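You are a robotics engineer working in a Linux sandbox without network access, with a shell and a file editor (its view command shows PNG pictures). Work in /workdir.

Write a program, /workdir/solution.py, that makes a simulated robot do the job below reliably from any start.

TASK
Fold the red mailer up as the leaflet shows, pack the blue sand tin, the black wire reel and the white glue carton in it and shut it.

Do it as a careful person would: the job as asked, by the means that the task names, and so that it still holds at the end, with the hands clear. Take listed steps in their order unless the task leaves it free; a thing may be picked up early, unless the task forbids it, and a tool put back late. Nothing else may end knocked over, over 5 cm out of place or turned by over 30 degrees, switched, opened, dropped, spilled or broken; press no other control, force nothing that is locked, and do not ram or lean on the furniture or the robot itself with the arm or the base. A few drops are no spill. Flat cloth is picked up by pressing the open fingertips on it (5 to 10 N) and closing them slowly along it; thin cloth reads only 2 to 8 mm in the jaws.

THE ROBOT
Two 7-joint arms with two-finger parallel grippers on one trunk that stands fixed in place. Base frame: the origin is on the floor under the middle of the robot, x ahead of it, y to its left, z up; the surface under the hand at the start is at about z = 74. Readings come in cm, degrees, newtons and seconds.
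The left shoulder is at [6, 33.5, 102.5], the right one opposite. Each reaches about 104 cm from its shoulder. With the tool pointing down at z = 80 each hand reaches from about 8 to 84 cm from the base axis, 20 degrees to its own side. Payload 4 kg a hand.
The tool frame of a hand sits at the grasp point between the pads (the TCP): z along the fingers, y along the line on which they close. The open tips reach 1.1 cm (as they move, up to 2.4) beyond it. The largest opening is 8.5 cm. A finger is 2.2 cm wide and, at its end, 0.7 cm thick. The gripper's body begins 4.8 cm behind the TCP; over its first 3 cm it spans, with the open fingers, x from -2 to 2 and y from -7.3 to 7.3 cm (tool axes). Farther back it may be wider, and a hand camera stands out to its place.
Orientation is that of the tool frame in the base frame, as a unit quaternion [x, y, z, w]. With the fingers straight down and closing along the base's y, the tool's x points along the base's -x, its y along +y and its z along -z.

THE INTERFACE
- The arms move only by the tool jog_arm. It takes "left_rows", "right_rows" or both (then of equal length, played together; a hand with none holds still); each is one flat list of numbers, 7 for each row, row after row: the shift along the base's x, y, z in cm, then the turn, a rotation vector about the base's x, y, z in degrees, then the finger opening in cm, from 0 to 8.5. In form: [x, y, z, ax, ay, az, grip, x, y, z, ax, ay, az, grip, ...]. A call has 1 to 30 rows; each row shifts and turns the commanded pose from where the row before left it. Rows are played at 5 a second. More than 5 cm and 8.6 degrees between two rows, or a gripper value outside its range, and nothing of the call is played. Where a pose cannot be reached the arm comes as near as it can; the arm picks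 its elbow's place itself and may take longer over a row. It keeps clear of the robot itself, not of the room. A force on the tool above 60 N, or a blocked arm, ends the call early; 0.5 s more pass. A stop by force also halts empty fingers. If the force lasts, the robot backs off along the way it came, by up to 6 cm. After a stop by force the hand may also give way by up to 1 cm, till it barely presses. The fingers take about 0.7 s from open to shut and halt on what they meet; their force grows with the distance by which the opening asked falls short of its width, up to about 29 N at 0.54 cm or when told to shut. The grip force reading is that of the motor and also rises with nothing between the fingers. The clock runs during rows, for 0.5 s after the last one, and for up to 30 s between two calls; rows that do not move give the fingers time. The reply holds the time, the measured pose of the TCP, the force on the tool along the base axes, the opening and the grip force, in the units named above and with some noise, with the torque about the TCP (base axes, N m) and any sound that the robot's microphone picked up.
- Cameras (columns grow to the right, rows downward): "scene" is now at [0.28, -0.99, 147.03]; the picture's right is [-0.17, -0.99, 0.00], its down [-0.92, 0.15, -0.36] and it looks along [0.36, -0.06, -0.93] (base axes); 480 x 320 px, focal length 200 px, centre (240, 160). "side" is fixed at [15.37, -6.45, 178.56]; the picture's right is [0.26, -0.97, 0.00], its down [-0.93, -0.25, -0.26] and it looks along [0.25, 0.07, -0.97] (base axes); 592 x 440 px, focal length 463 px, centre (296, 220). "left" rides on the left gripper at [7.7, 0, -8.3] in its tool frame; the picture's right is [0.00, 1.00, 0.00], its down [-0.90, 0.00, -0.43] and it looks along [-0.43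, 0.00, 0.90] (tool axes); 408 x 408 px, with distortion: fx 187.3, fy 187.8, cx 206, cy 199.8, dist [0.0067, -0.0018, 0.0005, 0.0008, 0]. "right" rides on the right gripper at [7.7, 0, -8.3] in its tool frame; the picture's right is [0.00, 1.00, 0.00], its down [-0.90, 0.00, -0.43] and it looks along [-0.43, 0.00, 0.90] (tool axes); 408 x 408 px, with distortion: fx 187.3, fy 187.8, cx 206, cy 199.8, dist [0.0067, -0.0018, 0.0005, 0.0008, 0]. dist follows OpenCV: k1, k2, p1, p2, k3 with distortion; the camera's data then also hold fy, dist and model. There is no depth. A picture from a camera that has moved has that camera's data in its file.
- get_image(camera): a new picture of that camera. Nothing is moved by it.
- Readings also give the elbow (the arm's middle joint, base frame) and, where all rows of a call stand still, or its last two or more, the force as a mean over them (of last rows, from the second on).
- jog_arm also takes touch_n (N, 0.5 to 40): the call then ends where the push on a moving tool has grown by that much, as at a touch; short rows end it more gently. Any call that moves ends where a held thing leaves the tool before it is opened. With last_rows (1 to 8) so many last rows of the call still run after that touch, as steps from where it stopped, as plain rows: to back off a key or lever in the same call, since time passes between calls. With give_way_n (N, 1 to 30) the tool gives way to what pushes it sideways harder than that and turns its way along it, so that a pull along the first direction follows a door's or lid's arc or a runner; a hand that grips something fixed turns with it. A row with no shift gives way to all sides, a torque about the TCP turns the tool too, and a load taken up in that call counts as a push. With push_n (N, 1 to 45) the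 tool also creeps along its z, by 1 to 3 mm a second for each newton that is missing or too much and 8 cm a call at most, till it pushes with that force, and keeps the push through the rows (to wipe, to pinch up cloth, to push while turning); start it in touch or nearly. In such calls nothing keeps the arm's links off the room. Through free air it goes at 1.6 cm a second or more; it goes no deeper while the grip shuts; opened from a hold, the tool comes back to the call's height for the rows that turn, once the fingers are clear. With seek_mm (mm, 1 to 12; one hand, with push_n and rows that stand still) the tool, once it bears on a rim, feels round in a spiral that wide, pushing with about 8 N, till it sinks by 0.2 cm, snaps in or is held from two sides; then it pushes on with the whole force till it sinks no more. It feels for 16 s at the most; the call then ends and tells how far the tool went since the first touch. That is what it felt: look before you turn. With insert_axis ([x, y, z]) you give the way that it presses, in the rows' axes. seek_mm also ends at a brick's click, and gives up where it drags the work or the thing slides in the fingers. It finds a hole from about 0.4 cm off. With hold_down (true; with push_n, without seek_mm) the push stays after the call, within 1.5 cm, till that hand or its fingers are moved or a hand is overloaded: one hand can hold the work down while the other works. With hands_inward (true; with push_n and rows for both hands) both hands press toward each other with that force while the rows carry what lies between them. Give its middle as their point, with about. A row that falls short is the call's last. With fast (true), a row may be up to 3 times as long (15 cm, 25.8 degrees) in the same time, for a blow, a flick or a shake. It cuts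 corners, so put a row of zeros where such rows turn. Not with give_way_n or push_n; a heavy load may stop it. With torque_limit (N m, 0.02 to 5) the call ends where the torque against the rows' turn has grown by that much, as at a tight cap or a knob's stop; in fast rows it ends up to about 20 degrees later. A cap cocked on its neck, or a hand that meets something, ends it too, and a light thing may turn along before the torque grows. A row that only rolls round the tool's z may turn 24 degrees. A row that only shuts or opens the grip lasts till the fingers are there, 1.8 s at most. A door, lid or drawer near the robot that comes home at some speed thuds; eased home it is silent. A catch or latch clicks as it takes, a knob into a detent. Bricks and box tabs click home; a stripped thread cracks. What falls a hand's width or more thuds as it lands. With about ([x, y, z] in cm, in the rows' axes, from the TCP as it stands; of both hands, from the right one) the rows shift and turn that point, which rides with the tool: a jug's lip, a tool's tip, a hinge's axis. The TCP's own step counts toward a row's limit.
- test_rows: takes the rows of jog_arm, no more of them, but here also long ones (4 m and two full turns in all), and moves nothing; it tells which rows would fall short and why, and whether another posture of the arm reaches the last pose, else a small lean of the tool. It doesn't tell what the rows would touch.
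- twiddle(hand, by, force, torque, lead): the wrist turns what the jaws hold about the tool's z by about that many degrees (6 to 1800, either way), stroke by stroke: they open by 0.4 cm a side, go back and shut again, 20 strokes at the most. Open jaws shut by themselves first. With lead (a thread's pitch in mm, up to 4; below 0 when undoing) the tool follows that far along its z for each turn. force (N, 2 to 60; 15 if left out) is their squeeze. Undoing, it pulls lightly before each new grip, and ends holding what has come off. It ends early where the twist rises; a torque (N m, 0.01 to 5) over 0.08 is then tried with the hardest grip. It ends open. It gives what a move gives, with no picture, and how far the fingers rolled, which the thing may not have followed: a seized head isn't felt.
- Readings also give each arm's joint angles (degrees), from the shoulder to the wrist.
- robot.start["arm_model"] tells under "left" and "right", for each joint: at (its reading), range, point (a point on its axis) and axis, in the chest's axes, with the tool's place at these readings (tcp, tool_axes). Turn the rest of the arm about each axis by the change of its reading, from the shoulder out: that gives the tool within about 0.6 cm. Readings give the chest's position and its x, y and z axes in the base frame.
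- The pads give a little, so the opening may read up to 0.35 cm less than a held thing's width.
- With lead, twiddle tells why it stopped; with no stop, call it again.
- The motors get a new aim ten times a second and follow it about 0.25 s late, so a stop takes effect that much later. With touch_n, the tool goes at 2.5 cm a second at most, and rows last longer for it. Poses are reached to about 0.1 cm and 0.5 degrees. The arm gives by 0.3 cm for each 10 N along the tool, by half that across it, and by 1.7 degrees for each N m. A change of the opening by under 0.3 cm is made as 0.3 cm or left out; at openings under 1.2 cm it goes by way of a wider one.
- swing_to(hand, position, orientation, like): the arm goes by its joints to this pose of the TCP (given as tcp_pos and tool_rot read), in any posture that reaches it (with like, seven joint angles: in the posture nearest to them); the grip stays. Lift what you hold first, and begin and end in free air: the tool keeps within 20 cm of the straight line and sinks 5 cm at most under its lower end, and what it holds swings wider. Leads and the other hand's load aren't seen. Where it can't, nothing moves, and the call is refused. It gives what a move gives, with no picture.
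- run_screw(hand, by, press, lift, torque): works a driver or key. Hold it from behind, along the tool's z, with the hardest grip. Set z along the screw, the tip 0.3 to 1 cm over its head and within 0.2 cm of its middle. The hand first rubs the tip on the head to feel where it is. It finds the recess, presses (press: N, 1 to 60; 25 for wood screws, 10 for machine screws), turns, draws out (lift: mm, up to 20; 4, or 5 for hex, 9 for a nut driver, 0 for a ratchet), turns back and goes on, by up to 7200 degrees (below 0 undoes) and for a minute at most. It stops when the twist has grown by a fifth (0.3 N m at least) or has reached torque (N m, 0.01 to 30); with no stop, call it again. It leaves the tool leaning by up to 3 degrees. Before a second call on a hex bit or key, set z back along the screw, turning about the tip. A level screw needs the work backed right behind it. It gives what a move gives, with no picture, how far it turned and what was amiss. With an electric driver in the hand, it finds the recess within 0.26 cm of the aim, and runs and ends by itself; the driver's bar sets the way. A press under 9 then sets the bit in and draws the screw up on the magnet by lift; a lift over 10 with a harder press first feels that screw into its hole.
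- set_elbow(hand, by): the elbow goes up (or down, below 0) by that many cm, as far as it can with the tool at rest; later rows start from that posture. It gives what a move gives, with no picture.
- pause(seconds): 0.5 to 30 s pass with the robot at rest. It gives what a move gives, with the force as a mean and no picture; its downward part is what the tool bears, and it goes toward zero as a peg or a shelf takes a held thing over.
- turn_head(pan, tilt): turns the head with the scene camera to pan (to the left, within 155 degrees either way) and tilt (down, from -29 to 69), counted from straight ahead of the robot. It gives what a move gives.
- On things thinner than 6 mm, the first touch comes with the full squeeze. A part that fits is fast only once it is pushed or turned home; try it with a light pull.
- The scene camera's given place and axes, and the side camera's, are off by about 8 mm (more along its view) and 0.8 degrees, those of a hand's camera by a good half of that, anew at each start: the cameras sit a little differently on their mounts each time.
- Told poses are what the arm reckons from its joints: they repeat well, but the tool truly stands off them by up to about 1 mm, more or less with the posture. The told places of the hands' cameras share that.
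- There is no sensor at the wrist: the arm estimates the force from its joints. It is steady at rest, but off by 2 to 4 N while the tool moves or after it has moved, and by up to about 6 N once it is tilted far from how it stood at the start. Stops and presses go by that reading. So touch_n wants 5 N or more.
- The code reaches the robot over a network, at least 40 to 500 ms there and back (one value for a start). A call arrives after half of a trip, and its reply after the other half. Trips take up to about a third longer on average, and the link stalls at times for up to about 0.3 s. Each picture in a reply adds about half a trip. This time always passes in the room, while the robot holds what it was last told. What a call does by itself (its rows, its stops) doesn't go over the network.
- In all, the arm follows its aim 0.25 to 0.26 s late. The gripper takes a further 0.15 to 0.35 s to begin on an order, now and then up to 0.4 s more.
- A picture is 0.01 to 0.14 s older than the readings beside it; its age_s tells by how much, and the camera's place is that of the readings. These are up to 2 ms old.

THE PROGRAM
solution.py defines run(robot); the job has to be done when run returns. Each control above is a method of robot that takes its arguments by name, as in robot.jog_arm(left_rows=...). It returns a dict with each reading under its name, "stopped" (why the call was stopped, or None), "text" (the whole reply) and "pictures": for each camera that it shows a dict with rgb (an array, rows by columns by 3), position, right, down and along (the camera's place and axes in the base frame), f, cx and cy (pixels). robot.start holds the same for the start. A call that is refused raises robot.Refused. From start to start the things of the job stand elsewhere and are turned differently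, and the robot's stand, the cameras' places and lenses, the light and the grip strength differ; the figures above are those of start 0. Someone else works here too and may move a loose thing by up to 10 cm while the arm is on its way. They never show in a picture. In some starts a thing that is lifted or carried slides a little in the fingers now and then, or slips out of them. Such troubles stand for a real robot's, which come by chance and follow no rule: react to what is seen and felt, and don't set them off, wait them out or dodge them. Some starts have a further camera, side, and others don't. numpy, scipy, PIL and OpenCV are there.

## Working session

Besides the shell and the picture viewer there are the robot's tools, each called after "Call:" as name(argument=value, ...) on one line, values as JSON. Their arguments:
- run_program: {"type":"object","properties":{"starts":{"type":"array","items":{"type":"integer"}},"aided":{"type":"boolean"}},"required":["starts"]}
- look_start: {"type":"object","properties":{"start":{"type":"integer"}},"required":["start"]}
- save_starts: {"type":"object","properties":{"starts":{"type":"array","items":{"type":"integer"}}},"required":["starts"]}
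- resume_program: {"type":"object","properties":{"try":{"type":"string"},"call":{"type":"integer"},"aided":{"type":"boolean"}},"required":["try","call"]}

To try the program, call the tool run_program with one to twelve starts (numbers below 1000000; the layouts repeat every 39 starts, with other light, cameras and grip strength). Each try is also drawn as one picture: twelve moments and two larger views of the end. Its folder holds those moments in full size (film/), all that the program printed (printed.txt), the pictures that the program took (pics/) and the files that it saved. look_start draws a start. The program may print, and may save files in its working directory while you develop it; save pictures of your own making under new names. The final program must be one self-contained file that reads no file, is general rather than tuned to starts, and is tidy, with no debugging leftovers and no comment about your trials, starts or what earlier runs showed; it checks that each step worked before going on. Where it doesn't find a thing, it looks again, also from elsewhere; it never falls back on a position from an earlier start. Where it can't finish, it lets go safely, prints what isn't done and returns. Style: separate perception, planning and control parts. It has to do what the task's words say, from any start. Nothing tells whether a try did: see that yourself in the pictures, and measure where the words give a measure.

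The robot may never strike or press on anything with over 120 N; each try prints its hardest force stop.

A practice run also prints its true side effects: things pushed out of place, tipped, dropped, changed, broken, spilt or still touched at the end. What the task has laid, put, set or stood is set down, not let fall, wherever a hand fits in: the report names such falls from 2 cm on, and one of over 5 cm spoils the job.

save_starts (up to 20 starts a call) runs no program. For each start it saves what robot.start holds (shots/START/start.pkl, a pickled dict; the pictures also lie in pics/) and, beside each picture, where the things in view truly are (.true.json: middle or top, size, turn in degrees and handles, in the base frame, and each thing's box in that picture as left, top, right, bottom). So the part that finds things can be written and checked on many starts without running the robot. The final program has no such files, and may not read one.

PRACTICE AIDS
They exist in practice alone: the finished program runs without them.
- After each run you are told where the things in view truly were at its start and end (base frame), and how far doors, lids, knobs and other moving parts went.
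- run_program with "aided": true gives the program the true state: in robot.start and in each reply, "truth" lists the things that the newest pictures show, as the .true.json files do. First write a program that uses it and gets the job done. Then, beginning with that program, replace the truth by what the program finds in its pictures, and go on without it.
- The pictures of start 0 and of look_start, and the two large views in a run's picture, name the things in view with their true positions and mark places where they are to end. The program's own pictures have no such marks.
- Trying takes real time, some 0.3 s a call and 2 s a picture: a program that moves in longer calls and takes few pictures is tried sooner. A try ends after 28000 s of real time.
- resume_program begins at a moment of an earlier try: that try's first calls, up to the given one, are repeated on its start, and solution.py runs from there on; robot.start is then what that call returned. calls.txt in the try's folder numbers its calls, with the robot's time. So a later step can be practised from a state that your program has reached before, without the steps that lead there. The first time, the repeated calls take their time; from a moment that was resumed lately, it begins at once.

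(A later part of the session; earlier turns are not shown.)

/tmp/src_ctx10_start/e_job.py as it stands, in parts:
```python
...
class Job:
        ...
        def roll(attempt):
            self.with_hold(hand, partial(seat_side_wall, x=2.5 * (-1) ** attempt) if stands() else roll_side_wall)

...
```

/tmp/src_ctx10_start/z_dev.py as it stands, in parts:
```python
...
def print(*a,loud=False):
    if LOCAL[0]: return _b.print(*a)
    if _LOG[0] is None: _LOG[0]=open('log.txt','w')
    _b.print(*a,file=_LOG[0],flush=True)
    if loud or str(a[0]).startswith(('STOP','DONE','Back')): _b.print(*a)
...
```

```bash
cd /workdir; awk '/^\[6\]/{f=1} f' runs/035_start140/log.txt | cut -c1-130 | sed -n 33,56p; echo; echo 117 ears; awk '/^\[3\]/{f=1} /^\[5\]/{f=0} f' runs/035_start117/log.txt | cut -c1-130 | grep -E 'llw|^\[|see'; echo 131; awk '/^\[2\]/{f=1} f' runs/035_start131/log.txt | cut -c1-150
```

```text
 see1 t=464 (49.2,14.4,-180) q=0.61 err(-0.03,0.13,0.1) liw=90/46
    0 t=469 R(11.2,11.6,12.5)F(2,1,-2)
    1 t=472 R(5.7,11.6,12.5)F(6,2,-3) box(0.0,0.0,1.0) llw=4
    2 t=474 R(8.4,18.9,12.4)F(1,-2,-2) box(0.0,0.0,0.0) llw=1
    3 t=476 R(-3.4,23.9,11.9)F(2,-1,-3)
    4 t=478 R(-3.4,23.0,1.8)F(-1,1,1) L(-5.7,-2.0,4.8)F(-1,1,-1)g0.29
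    5 t=479 R(-3.4,20.8,1.8)F(0,2,-1)
    6 t=481 L(-5.7,-2.0,2.2)F(-1,1,0)g0.29
    7 t=484 R(-1.4,9.9,7.6)F(-2,2,-2)
    8 t=488 R(-1.5,8.0,6.6)F(0,2,0) low=56 lwt=64 liw=51
    9 t=490 R(-0.4,6.5,8.0)F(0,-1,-2) low=52 lwt=57 liw=47
    10 t=493 R(-0.4,8.5,7.3)F(0,-2,0) low=17 lwt=61 liw=53
    11 t=497 R(-0.4,7.6,3.7)F(0,-2,1) low=0 lwt=80 liw=75
    12 t=501 R(-0.4,8.1,1.3)F(0,-2,5) lfe=93 lbe=93 lwt=87 liw=86
    13 t=502 R(-0.5,8.7,1.2)F(0,2,3)g0.32
    14 t=504 R(-0.4,8.9,1.3)F(0,-2,2)g0.32
    15 t=506 R(-0.4,8.9,1.6)F(1,-3,1)g3.35 box(0.0,0.1,1.0) lfe=89 lbe=89 lwt=76 liw=89
    16 t=507 R(-0.4,9.0,8.0)F(2,0,-3) box(0.0,-0.1,0.0) lfe=86 low=13 lwt=56 liw=49
    17 t=508 R(0.1,8.6,7.0)F(1,1,1)
    18 t=511 R(0.1,8.5,5.1)F(1,3,2)
    19 t=513 R(-1.9,20.0,18.0)F(-1,0,-2)
    0 t=514 L(-5.7,-2.4,3.5)F(0,3,0) box(0.0,-0.3,0.0)
    1 t=516 L(-8.9,-8.7,24.3)F(0,2,0)
    0 t=519 L(0.0,-17.3,28.6)F(1,2,-1) R(0.1,17.2,28.7)F(-1,0,-4)

117 ears
[3] fold the ears in with the right hand t=190
 see2 t=215 (49.1,12.2,180) q=0.93 err(0.19,0.12,-0.1) fw=87/84
 see1 t=223 (49.1,12.0,181) q=0.71 err(0.01,0.12,0.8) 
    1 t=238 R(3.1,6.1,1.6)F(-2,2,2) box(0.0,-0.3,-0.9) bw=90 lbe=150 llw=103
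    2 t=242 R(0.0,18.9,10.0)F(1,0,0) box(-0.1,-0.2,0.1) lbe=88 llw=59
    4 t=255 R(-2.8,6.4,1.5)F(7,5,3) box(-0.5,-0.4,2.1) lfe=147 llw=68
    5 t=259 R(-0.1,19.0,10.1)F(1,0,1) box(0.0,-0.2,0.1) lfe=86 llw=59
 see2 t=268 (49.1,12.6,180) q=0.87 err(0.24,0.08,-0.1) bw=88/88 lfe=86/86 lbe=86/88 llw=1/58
[4] fold the ears in with the left hand t=268
 see1 t=277 (49.2,12.6,179) q=0.63 err(-0.05,0.16,-0.5) llw=1/58
 see2 t=323 (49.5,12.2,180) q=0.81 err(0.15,0.11,0.0) bw=85/86 llw=1/58 rfe=86/84 rbe=86/86
131
[2] fold the back wall up t=83
   t=87 swing right [ 20  16   2  98 -39  60   0] off 2
    0 t=90 L(-4.9,2.8,11.9)F(0,0,0) R(9.9,-11.6,14.4)F(1,-2,1) box(0.0,0.1,-0.3)
    1 t=94 L(-4.9,2.9,3.5)F(-1,1,0)
    2 t=96 L(-5.5,2.9,2.2)F(0,1,-1)g0.29 R(9.8,-8.5,6.4)F(0,-1,3) fw=90
    3 t=98 R(9.8,-4.4,0.4)F(-1,-4,16) box(0.2,0.0,-0.3)
    4 t=103 L(2.4,3.0,12.7)F(-1,2,-4)g0.29 box(3.9,0.2,-0.3) fw=40 bw=67
    5 t=105 R(9.8,-21.5,16.4)F(1,0,3) box(5.8,0.1,-0.3) fw=62 bw=37
    6 t=107 L(-5.5,2.9,2.2)F(1,2,0)g0.29 box(0.1,0.1,-0.3) fw=90 bw=29
    7 t=108 L(-5.6,2.9,3.5)F(0,1,-1) box(0.4,0.0,-0.3) fw=84
    8 t=110 L(-5.6,4.9,13.1)F(0,0,-1) box(-0.6,0.5,0.7) fw=80
    0 t=113 L(1.4,17.0,28.5)F(0,0,-1) R(-1.4,-17.1,28.6)F(2,-2,1)
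 see2 t=113 (42.8,16.3,5) q=0.90 err(-0.73,-0.08,0.2) b=28/28 fw=83/80 bw=28/28
    0 t=117 R(-6.1,0.0,7.3)F(0,-1,1) L(5.1,21.3,31.2)F(0,2,-2) box(1.6,-0.2,1.8) b=28 fw=83
    1 t=119 R(-6.1,0.0,3.5)F(0,0,2) box(3.3,-0.1,0.8)
    2 t=121 R(-5.6,-0.1,2.2)F(0,-1,2) box(3.5,-0.1,0.8)
    3 t=122 R(-2.6,-1.8,2.3)F(0,1,0) box(5.0,-0.6,6.8)
    4 t=124 R(-2.7,-1.9,3.3)F(0,-1,1) box(6.7,-0.6,7.8)
    5 t=128 R(1.4,-19.5,28.6)F(2,-1,2)
    0 t=129 L(0.0,17.2,28.5)F(-1,1,0) R(0.0,-17.3,28.6)F(2,-1,1) box(3.6,2.0,13.0)
 see2 t=129 (49.5,16.0,13) q=0.22 err(-0.01,-0.25,0.2) fw=-76/84
    0 t=133 L(0.1,12.7,31.2)F(0,0,0) R(0.0,-12.7,31.0)F(2,-1,1)
 see2 t=133 (49.3,16.5,14) q=0.26 err(-0.24,0.18,0.5) fw=59/84
    0 t=140 L(0.1,19.3,27.0)F(1,0,-1) R(0.0,-19.4,27.1)F(3,-1,2)
 see2 t=140 (49.3,16.7,13) q=0.18 err(-0.25,0.38,0.3) fw=-74/84
STOPPED the mailer is not seen as it should be
    0 t=143 L(0.0,19.3,27.0)F(1,0,0) R(0.0,-19.4,27.1)F(3,-1,2)
```

```bash
cd /workdir
cat > pinch.py <<'E'
import sys,glob,re
for d in [x for r in sys.argv[1:] for x in sorted(glob.glob(f'runs/{r}_start*'))]:
    try: L=open(d+'/log.txt').read().split('\n')
    except: continue
    step=None; st={}; out={}
    for l in L:
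        m=re.match(r'\[(\d+)\]',l)
        if m: step=int(m[1])
        for k,v in re.findall(r' ([lr](?:ow|wt|iw))=(-?\d+)(?![/\d])',l): st[k[1:]]=v
        m=re.match(r'    (\d+) t=\d+ [LR]\(([^)]*)\)F\(([^)]*)\)(g[\d.]+)?',l)
        if step in(5,6) and m and int(m[1]) in (12,13,14,16):
            o=out.setdefault(step,[])
            if len(o)<4: o.append(f"{m[2].split(',',1)[1] if m[1]!='16' else ''} Fz{m[3].split(',')[2]} {m[4] or ''} {st.get('wt')}/{st.get('iw')}" if m[1]!='16' else f"ow={st.get('ow')}")
    for s,o in out.items(): print(d[5:],s,' | '.join(o))
E
python pinch.py 035 031
```

```text
035_start117 5 -8.2,1.4 Fz6  99/59 | -8.8,1.6 Fz11 g0.91 69/111 | -8.9,1.6 Fz8 g0.91 69/111 | ow=90
035_start117 6 8.4,2.3 Fz17 g3.60 95/10 | 8.5,2.3 Fz3 g3.53 95/14 | 8.8,2.2 Fz15 g3.53 98/14 | ow=80
035_start127 5 -8.1,1.4 Fz3  99/60 | -8.8,1.5 Fz8 g0.92 72/108 | -9.0,1.6 Fz8 g0.92 72/108 | ow=90
035_start127 6 8.1,1.3 Fz2  99/60 | 8.7,1.5 Fz7 g0.92 70/110 | 9.0,1.5 Fz6 g0.92 70/110 | ow=90
035_start128 5 -8.2,1.4 Fz2  99/60 | -8.8,1.6 Fz8 g0.93 70/110 | -9.0,1.6 Fz6 g0.93 70/110 | ow=90
035_start128 6 8.1,1.3 Fz3  99/59 | 8.8,1.5 Fz8 g0.93 71/109 | 8.9,1.5 Fz7 g0.93 71/109 | ow=90
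035_start129 5 -8.1,1.4 Fz3  99/59 | -8.8,1.5 Fz7 g0.92 72/108 | -9.0,1.5 Fz7 g0.92 72/108 | ow=90
035_start129 6 8.1,1.3 Fz2  99/60 | 8.8,1.6 Fz9 g0.92 70/110 | 9.0,1.6 Fz8 g0.92 70/110 | ow=90
035_start130 5 -8.1,1.3 Fz3  99/58 | -8.4,1.4 Fz2 g2.41 94/68 | -8.9,1.5 Fz8 g0.92 72/109 | ow=90
035_start130 6 8.0,1.4 Fz3  100/59 | 8.4,1.6 Fz7 g2.15 88/76 | 8.8,1.6 Fz11 g0.92 70/110 | ow=90
035_start132 5 -8.1,1.3 Fz3  99/60 | -8.9,1.6 Fz7 g0.92 70/110 | -9.0,1.6 Fz8 g0.92 70/110 | ow=90
035_start132 6 8.2,1.3 Fz0  99/60 | 8.8,1.5 Fz7 g0.96 79/102 | 9.0,1.5 Fz7 g0.92 79/102 | ow=90
035_start135 5 -8.1,1.3 Fz3  99/59 | -8.4,1.5 Fz4 g2.16 87/77 | -9.0,1.6 Fz5 g0.92 72/108 | ow=90
035_start135 6 8.2,1.5 Fz4  99/59 | 8.4,1.6 Fz6 g2.24 91/72 | 8.9,1.7 Fz10 g0.92 70/110 | ow=90
035_start136 5 -8.0,1.4 Fz6  99/59 | -8.6,1.5 Fz11 g1.54 73/100 | -8.9,1.5 Fz8 g0.93 73/107 | ow=90
035_start136 6 8.2,1.4 Fz3  99/59 | 8.4,1.5 Fz5 g2.40 94/67 | 9.0,1.6 Fz6 g0.93 75/105 | ow=90
035_start137 5 -8.1,1.4 Fz3  98/59 | -8.8,1.5 Fz4 g0.93 71/109 | -9.0,1.5 Fz5 g0.93 71/109 | ow=90
035_start137 6 8.2,1.4 Fz4  99/60 | 8.8,1.6 Fz8 g0.93 69/111 | 9.0,1.6 Fz8 g0.93 69/111 | ow=90
035_start138 5 -8.1,1.3 Fz3  99/58 | -8.5,1.4 Fz7 g2.08 84/82 | -9.0,1.4 Fz4 g0.92 75/106 | ow=90
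035_start138 6 8.2,1.4 Fz3  99/60 | 8.5,1.5 Fz9 g2.24 91/72 | 9.1,1.6 Fz9 g0.92 71/109 | ow=90
035_start140 5 -8.1,1.3 Fz3  98/60 | -8.3,1.4 Fz5 g2.45 95/66 | -8.9,1.5 Fz7 g0.94 73/107 | ow=90
035_start140 6 8.1,1.4 Fz3  99/59 | 8.4,1.5 Fz5 g2.45 96/65 | 8.7,1.6 Fz6 g1.84 79/89 | ow=52
031_start16 5 -8.1,1.4 Fz2  98/59 | -8.8,1.5 Fz6 g0.93 71/109 | -8.9,1.4 Fz5 g0.93 71/109 | ow=90
031_start16 6 8.1,1.4 Fz3  100/59 | 8.5,1.6 Fz10 g2.16 88/77 | 8.9,1.6 Fz8 g0.93 75/105 | ow=90
031_start17 5 -8.2,1.3 Fz4  94/66 | -8.8,1.5 Fz7 g0.91 71/109 | -9.0,1.4 Fz7 g0.91 71/109 | ow=91
031_start17 6 8.2,1.3 Fz2  99/59 | 8.4,1.5 Fz4 g2.37 92/70 | 9.1,1.6 Fz8 g0.91 71/109 | ow=90
031_start34 5 -8.1,1.4 Fz4  99/60 | -8.8,1.6 Fz10 g0.92 72/108 | -9.0,1.6 Fz8 g0.92 72/108 | ow=90
031_start34 6 8.1,1.3 Fz3  99/59 | 8.8,1.6 Fz7 g0.92 70/111 | 9.0,1.6 Fz6 g0.92 70/111 | ow=90
031_start37 5 -8.0,1.4 Fz1  99/59 | -8.7,1.7 Fz13 g0.92 70/110 | -8.9,1.7 Fz12 g0.92 70/110 | ow=90
031_start37 6 8.2,1.4 Fz5  98/59 | 8.9,1.7 Fz7 g0.92 71/109 | 9.1,1.7 Fz7 g0.92 71/109 | ow=90
031_start39 5 -8.2,1.4 Fz6  99/59 | -8.6,1.5 Fz10 g1.95 82/85 | -9.0,1.5 Fz8 g0.91 71/109 | ow=90
031_start39 6 8.1,1.4 Fz3  99/60 | 8.4,1.5 Fz11 g2.08 86/80 | 8.9,1.5 Fz7 g0.91 74/107 | ow=90
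031_start65 5 -8.1,1.4 Fz3  99/60 | -8.7,1.7 Fz12 g0.91 75/105 | -8.9,1.7 Fz9 g0.91 75/105 | ow=90
031_start65 6 8.3,1.3 Fz5  99/61 | 8.9,1.5 Fz6 g0.91 72/109 | 9.1,1.5 Fz5 g0.91 72/109 | ow=90
031_start67 5 -8.1,1.3 Fz2  99/59 | -8.8,1.5 Fz7 g0.92 70/110 | -8.9,1.5 Fz3 g0.92 70/110 | ow=90
031_start67 6 8.1,1.4 Fz3  99/60 | 8.8,1.6 Fz8 g0.92 70/110 | 8.9,1.6 Fz7 g0.92 70/110 | ow=90
031_start8 5 -8.1,1.3 Fz4  99/59 | -8.8,1.6 Fz9 g0.92 69/111 | -9.0,1.6 Fz9 g0.92 69/111 | ow=90
031_start8 6 8.1,1.3 Fz2  99/61 | 8.8,1.4 Fz6 g0.92 68/112 | 9.0,1.4 Fz5 g0.92 68/112 | ow=90
```

```bash
cd /workdir && ls && wc -l src/* && cat build.sh
```

```text
arm.py
boards.json
boards.py
build.sh
dev.py
e1.py
e2.py
edges.json
ev.py
evi.py
final_v1.py
fitik.py
goods.py
goodsr.py
kin.py
lay.py
lint.py
loc.py
mk.sh
mont.py
p1.py
p2.py
p2_worked.py
pics
pinch.py
rect.py
runs
shots
show.py
sim.py
solution.py
src
start0
survey.py
t1.py
t2.py
t3.py
t4.py
table.py
v
v1.py
walls.json
x1.py
x2.py
x3.py
x4.py
  119 src/a_head.py
  316 src/b_see.py
  544 src/c_plan.py
  266 src/d_control.py
  224 src/e_job.py
  122 src/z_dev.py
 1591 total
#!/bin/sh
# build.sh          -> final program;  build.sh dev [extra.py] -> with hooks
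cd /workdir
if [ "$1" = dev ]; then cat src/a_head.py src/b_see.py src/c_plan.py src/d_control.py src/e_job.py src/z_dev.py $2 > solution.py
else cat src/a_head.py src/b_see.py src/c_plan.py src/d_control.py src/e_job.py > solution.py; fi
```

```bash
cd /workdir && cat src/a_head.py src/e_job.py
```

```text
"""Folds the red mailer up, packs the tin, the reel and the carton in it, and shuts it.

The parts: the things (shapes and frames), perception (pictures to places and fold angles),
planning (places to paths), control (paths to rows), and the job (steps, checks and repeats).
Lengths are in cm, angles in degrees, forces in N.
"""
import re
from collections import namedtuple
from contextlib import suppress
from functools import partial

import cv2
import numpy as np
from scipy.spatial.transform import Rotation

# ======================================================================================
# The things
# ======================================================================================

X, Y, Z = np.eye(3)
HANDS = {'left': 1, 'right': -1}
OTHER = {'left': 'right', 'right': 'left'}
TABLE = 74.0

# The mailer's die-cut, in its own frame: origin under the middle of the base, x toward the lid.
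CARD = 0.28
SKIN = CARD / 2
DEPTH, WIDTH = 5.65, 9.33           # half sizes of the base
END_WALL, SIDE_WALL, WALL_TOP, INNER_WALL = 5.8, 5.8, 0.67, 5.55
EAR_CREASE, WING_CREASE = 9.0, 8.21
LID, TUCK = 10.96, 5.08
RIM = SKIN + END_WALL               # height of the lid's crease when the walls stand
FLAP_REACH = 22.3                   # of the flat side flaps, from the middle of the base
LID_REACH = 28.6                    # of the flat lid with its tuck flap

Panel = namedtuple('Panel', 'parent outline hinge axis')
Item = namedtuple('Item', 'length width height round')
GOODS = {'blue sand tin': Item(5.0, 5.0, 3.1, True),
         'black wire reel': Item(4.8, 4.8, 2.6, True),
         'white glue carton': Item(6.6, 3.2, 2.6, False)}
BOARD = 1.0                         # thickness of the board that the goods come on


class Trouble(Exception):
    """A step didn't go as planned."""


class Touched(Trouble):
    """A hand that was feeling its way met something."""


class Slipped(Trouble):
    """What the fingers should hold isn't in them."""


def cos_sin(angle):
    return np.cos(np.radians(angle)), np.sin(np.radians(angle))


def turn_about(axis, angle=1.0):
    """The rotation matrix for a turn about an axis, or for a rotation vector."""
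    return cv2.Rodrigues(np.radians(angle) * np.asarray(axis, float))[0]


def turn_between(start, goal):
    """The rotation vector that takes one orientation to another."""
    return Rotation.from_matrix(goal @ start.T).as_rotvec(degrees=True)


def wrapped(angle):
    return (angle + 180) % 360 - 180


def die_cut():
    """The panels of the blank, parents first. A positive angle folds a panel up, or rocks the base back."""
    def strip(x0, x1, y0, y1):
        return np.array([(x0, y0), (x1, y0), (x1, y1), (x0, y1)])

    lid = DEPTH + END_WALL
    tuck = lid + LID
    top = WIDTH + SIDE_WALL
    inner = top + WALL_TOP
    ear = np.array([(5.98, 9.0), (11.27, 9.0), (11.27, 11.8), (9.7, 14.15), (5.98, 14.15)])
    wing = np.array([(11.8, 8.21), (12.4, 9.7), (13.7, 11.3), (15.2, 12.4), (16.8, 13.1), (20.1, 13.1),
                     (21.75, 8.21)])
    half_tuck = np.array([(0, 7.65), (3.6, 7.65), (4.65, 7.2), (TUCK, 6.1)]) + (tuck, 0)
    inner_wall = np.array([(-5.3, 0), (5.3, 0), (5.05, INNER_WALL), (-5.05, INNER_WALL)]) + (0, inner)
    panels = {
        'base': Panel('table', strip(-DEPTH, DEPTH, -WIDTH, WIDTH), DEPTH * X, Y),
        'front wall': Panel('base', strip(-lid, -DEPTH, -EAR_CREASE, EAR_CREASE), -DEPTH * X, Y),
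        'back wall': Panel('base', strip(DEPTH, lid, -EAR_CREASE, EAR_CREASE), DEPTH * X, -Y),
        'lid': Panel('back wall', strip(lid, tuck, -WING_CREASE, WING_CREASE), lid * X, -Y),
        'tuck flap': Panel('lid', np.vstack([half_tuck, half_tuck[::-1] * (1, -1)]), tuck * X, -Y)}
    for side, sign in HANDS.items():
        for name, parent, outline, crease in (
                ('front ear', 'front wall', ear * (-1, 1), EAR_CREASE),
                ('back ear', 'back wall', ear, EAR_CREASE),
                ('lid wing', 'lid', wing, WING_CREASE),
                ('outer wall', 'base', strip(-DEPTH, DEPTH, WIDTH, top), WIDTH),
                ('wall top', f'{side} outer wall', strip(-5.3, 5.3, top, inner), top),
                ('inner wall', f'{side} wall top', inner_wall, inner)):
            panels[f'{side} {name}'] = Panel(parent, outline * (1, sign), crease * sign * Y, sign * X)
    return panels


PANELS = die_cut()
FOLDS = list(PANELS)


def place_panels(mailer):
    """The axes and origins of all panels, for a mailer given by x, y, heading and fold angles."""
    placed = {'table': (turn_about(Z, mailer['heading']), np.array([mailer['x'], mailer['y'], TABLE + SKIN]))}
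    for name, panel in PANELS.items():
        axes, origin = placed[panel.parent]
        folded = axes @ turn_about(panel.axis, mailer[name])
        placed[name] = folded, origin + (axes - folded) @ panel.hinge
    return [np.array(part) for part in zip(*(placed[name] for name in PANELS))]



# ======================================================================================
# The job
# ======================================================================================

LOOKOUTS = ((0, 35), (-70, 25), (50, 40))       # the hands' turn and outward lean, the usual pair first
LEAST_SCORE = 0.35                              # of an item that is taken as found
SIDE_FACING = OTHER                             # the mailer's side next to each hand once it is turned round


class Job:
    """The steps of the job. Each is checked by sight, and repeated where it hasn't worked."""

    def __init__(self, robot):
        self.arms = Arms(robot)
        self.mailer = {'x': 45.0, 'y': 10.0, 'heading': 0.0, **dict.fromkeys(FOLDS, 0.0)}
        self.room, self.views, self.grip_height = None, [], LOW_GRIP

    def steps(self):
        return [('find the mailer', self.survey),
                ('fold the front wall up', self.front_wall),
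                ('fold the back wall up', self.back_wall),
                *((f'fold the ears in with the {hand} hand', partial(self.ears, hand)) for hand in ('right', 'left')),
                *((f'roll a side wall with the {hand} hand', partial(self.side_wall, hand)) for hand in HANDS),
                *((f'pack the {name}', partial(self.pack, name)) for name in GOODS),
                ('fold the tuck flap', self.tuck_flap),
                *((f'fold a wing with the {hand} hand', partial(self.wing, hand)) for hand in HANDS),
                ('shut the lid', self.lid)]

    # ------------------------------------------------------------ looking

    def look_from(self, turn, outward):
        self.arms.park(*(lookout(self.mailer, hand, turn, outward) for hand in HANDS))
        return [self.arms.view(hand) for hand in HANDS]

    def survey(self):
        """Finds the flat blank, calibrates the cameras on it, and sees how much room there is."""
        first = [View(camera, self.arms.robot.start['pictures'][camera]) for camera in ('scene', *HANDS)]
        self.mailer = search_mailer(first, self.mailer)
        for hand in HANDS:
            pose = lookout(self.mailer, hand, *LOOKOUTS[-1])
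            self.arms.swing(pose, self.arms.models[hand].best_posture(pose))
        for _ in range(3):
            views = [view for place in LOOKOUTS[::-1] for view in self.look_from(*place)] + [self.arms.view('scene')]
            self.mailer = search_mailer(views[-3:], self.mailer)
            mailer, share = calibrate(views, self.mailer)
            if share > 0.8:
                self.mailer, self.room = mailer, find_room(first + views, mailer)
                return
        raise Trouble('no flat blank is seen')

    def inspect(self, worked=()):
        """Sees where the mailer stands and how far the folds worked on went, from elsewhere if need be."""
        for place in LOOKOUTS:
            self.views = self.look_from(*place)
            mailer, share = track_mailer(self.views, self.mailer, worked)
            if share > 0.6:
                self.mailer = mailer
                return
        raise Trouble('the mailer is not seen as it should be')

    def stands_at(self, place, mailer, distance, angle):
        return (np.hypot(mailer['x'] - place['x'], mailer['y'] - place['y']) < distance
                and abs(wrapped(mailer['heading'] - place['heading'])) < angle)

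    # ------------------------------------------------------------ trying

    def achieve(self, act, usual, done, place=None, tries=3):
        """Acts, with the mailer at a place, and inspects until done() holds; usual is what the action makes of it."""
        for attempt in range(tries):
            if done():
                return
            if place:
                self.bring_to(place)
            try:
                act(attempt)
                self.mailer.update(usual)
            except Trouble as trouble:
                print(f'Backing off: {trouble}')
                self.arms.recover(trouble)
            self.inspect([name for name in usual if name in FOLDS])
        if not done():
            raise Trouble(f'it did not work in {tries} tries')

    def fold(self, act, usual, least, place=None, tries=3):
        """Acts until the folds named in least have gone at least so far."""
        self.achieve(act, usual, lambda: all(self.mailer[name] >= least[name] for name in least), place, tries)

    def with_either_hand(self, plan, *arguments):
        self.arms.play(easier(lambda hand: plan(self.mailer, hand, *arguments)))

    def with_hold(self, hand, plan):
        """One hand follows the plan while the other holds the front wall."""
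        self.arms.play(take_hold(self.mailer, OTHER[hand], self.grip_height))
        seen, _ = track_mailer([self.arms.view(hand)], self.mailer, ())
        if not self.stands_at(self.mailer, seen, 0.7, 4):
            raise Trouble('the mailer is not where the hand holds')
        self.arms.play(plan(self.mailer, hand))
        self.arms.play(let_go(self.mailer, OTHER[hand], self.grip_height))

    def bring_to(self, place):
        self.achieve(lambda _: self.with_either_hand(carry, place, self.room, self.grip_height),
                     {**place, 'front wall': 88}, lambda: self.stands_at(place, self.mailer, 2.5, 7), tries=5)

    # ------------------------------------------------------------ folding

    def front_wall(self):
        def lift(attempt):
            self.achieve(lambda _: self.arms.play(draw_away(self.mailer)), {}, lambda: edge_is_free(self.mailer))
            self.with_either_hand(lift_front_wall, min(2.0 + 0.2 * attempt, 2.8))

        def fold_over(_):
            self.fold(lift, {'front wall': 24}, {'front wall': 14}, tries=5)
            self.with_either_hand(fold_front_wall)

        self.fold(fold_over, {'front wall': 95, 'left front ear': -44, 'right front ear': -44}, {'front wall': 84})

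    def back_wall(self):
        place = work_place(self.room, 0)
        self.fold(lambda _: self.with_either_hand(crease_back_wall),
                  {'base': 0, 'back wall': 29, 'front wall': 85}, {'back wall': 20}, place, tries=5)
        self.fold(lambda _: self.arms.play(raise_back_wall(self.mailer, 'left')),
                  {'base': 0, 'back wall': 48}, {'back wall': 40}, place)
        self.fold(lambda _: self.arms.play(fold_back_wall(self.mailer, 'left')),
                  {'back wall': 98, 'front wall': 80, 'left back ear': -42, 'right back ear': -42},
                  {'back wall': 87}, place, tries=4)

    def ears(self, hand):
        ears = [f'{SIDE_FACING[hand]} {end} ear' for end in ('front', 'back')]
        self.fold(lambda _: self.with_hold(hand, fold_ears), {'back wall': 88, **dict.fromkeys(ears, 86)},
                  dict.fromkeys(ears, 60), work_place(self.room, 180))

    def side_wall(self, hand):
        side, clicks = SIDE_FACING[hand], self.arms.clicks

        def stands():
            return self.mailer[f'{side} outer wall'] > 80

        def roll(attempt):
            self.with_hold(hand, partial(seat_side_wall, x=2.5 * (-1) ** attempt) if stands() else roll_side_wall)

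        self.achieve(roll, {f'{side} {name}': 90 for name in ('outer wall', 'wall top', 'inner wall')},
                     lambda: stands() and self.arms.clicks >= clicks + 2, work_place(self.room, 180), tries=4)

    def tuck_flap(self):
        self.fold(lambda _: self.with_hold('left', fold_tuck_flap), {'tuck flap': 55}, {'tuck flap': 40},
                  work_place(self.room, 180))

    def wing(self, hand):
        wing = f'{SIDE_FACING[hand]} lid wing'
        self.fold(lambda _: self.with_hold(hand, fold_wing), {wing: 91}, {wing: 80}, work_place(self.room, 180))

    def lid(self):
        flaps = ('tuck flap', 'left lid wing', 'right lid wing')
        self.fold(lambda _: self.arms.play(shut_lid(self.mailer)), {'lid': 91, **dict.fromkeys(flaps, 89)},
                  {'lid': 85, **dict.fromkeys(flaps, 75)}, shutting_place(self.room))

    # ------------------------------------------------------------ packing

    def views_from(self, poses):
        views = []
        for pose in poses:
            self.arms.park(pose)
            views.append(self.arms.view(pose.hand))
        return views

    def find_goods(self, name):
        """Looks from one place after another till the item shows; tells also where its neighbours are."""
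        for spot in search_spots(self.mailer, self.room):
            views = self.views_from(lookout(spot, 'right', outward=lean, distance=27) for lean in (-20, 0))
            region = (self.room.near + 1, self.room.far), (spot['y'] - 24, spot['y'] + 20)
            finds = {item: find_item(views, self.mailer, item, region, 0.2) for item in GOODS}
            finds = {item: found for item, found in finds.items() if found.score > LEAST_SCORE}
            if name in finds:
                yield finds.pop(name), [found.place for found in finds.values()]

    def hover_over(self, name):
        """Brings the open hand over an item and sees it from there; returns its place and the hand's turn."""
        for found, neighbours in self.find_goods(name):
            for _ in range(3):
                views = self.views_from(hover_poses(name, found, grasp_turn(name, found, neighbours)))
                before, found = found, find_item(views, self.mailer, name, square_round(found.place, 11), 0.1)
                if found.score < LEAST_SCORE:
                    break
                if np.hypot(*(found.place - before.place)[:2]) < 1.5:
                    return found, grasp_turn(name, found, neighbours)
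        raise Trouble(f'the {name} is not found')

    def transfer(self, name):
        """Takes an item into its berth, and lets go on the floor or at a touch just short of it."""
        found, turn = self.hover_over(name)
        self.arms.play(pick_up(name, found, turn))
        self.arms.play([Move(way_in(self.mailer, name, self.arms.aims['right'].grip), step=3, laden=True)])
        if abs(self.arms.opening('right') - GOODS[name].length + 0.08) > 0.3:
            raise Slipped(f'the {name} is not in the hand')
        berth = berth_pose(self.mailer, name, 0, self.arms.aims['right'].grip)
        try:
            self.arms.play(lower(berth))
        except Touched:
            if self.arms.aims['right'].place[2] > berth.place[2] + 1.7:
                raise
        self.arms.play(release(self.mailer, name, self.arms.aims['right']))

    def is_packed(self, name):
        berth = berth_place(self.mailer, name)
        return match_item(self.views, self.mailer, name, square_round(berth, 2), 0.15, berth[2]).score > LEAST_SCORE

    def pack(self, name):
        self.grip_height = HIGH_GRIP
        self.achieve(lambda _: self.transfer(name), {}, lambda: self.is_packed(name), packing_place(self.room), tries=6)


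def run(robot):
    job = Job(robot)
    steps = job.steps()
    for number, (_, step) in enumerate(steps):
        try:
            step()
        except Trouble as trouble:
            print(f'Stopped: {trouble}. Not done: ' + '; '.join(what for what, _ in steps[number:]))
            with suppress(Trouble):
                job.arms.back_off()
            return
    print('The mailer is folded, packed and shut.')
```

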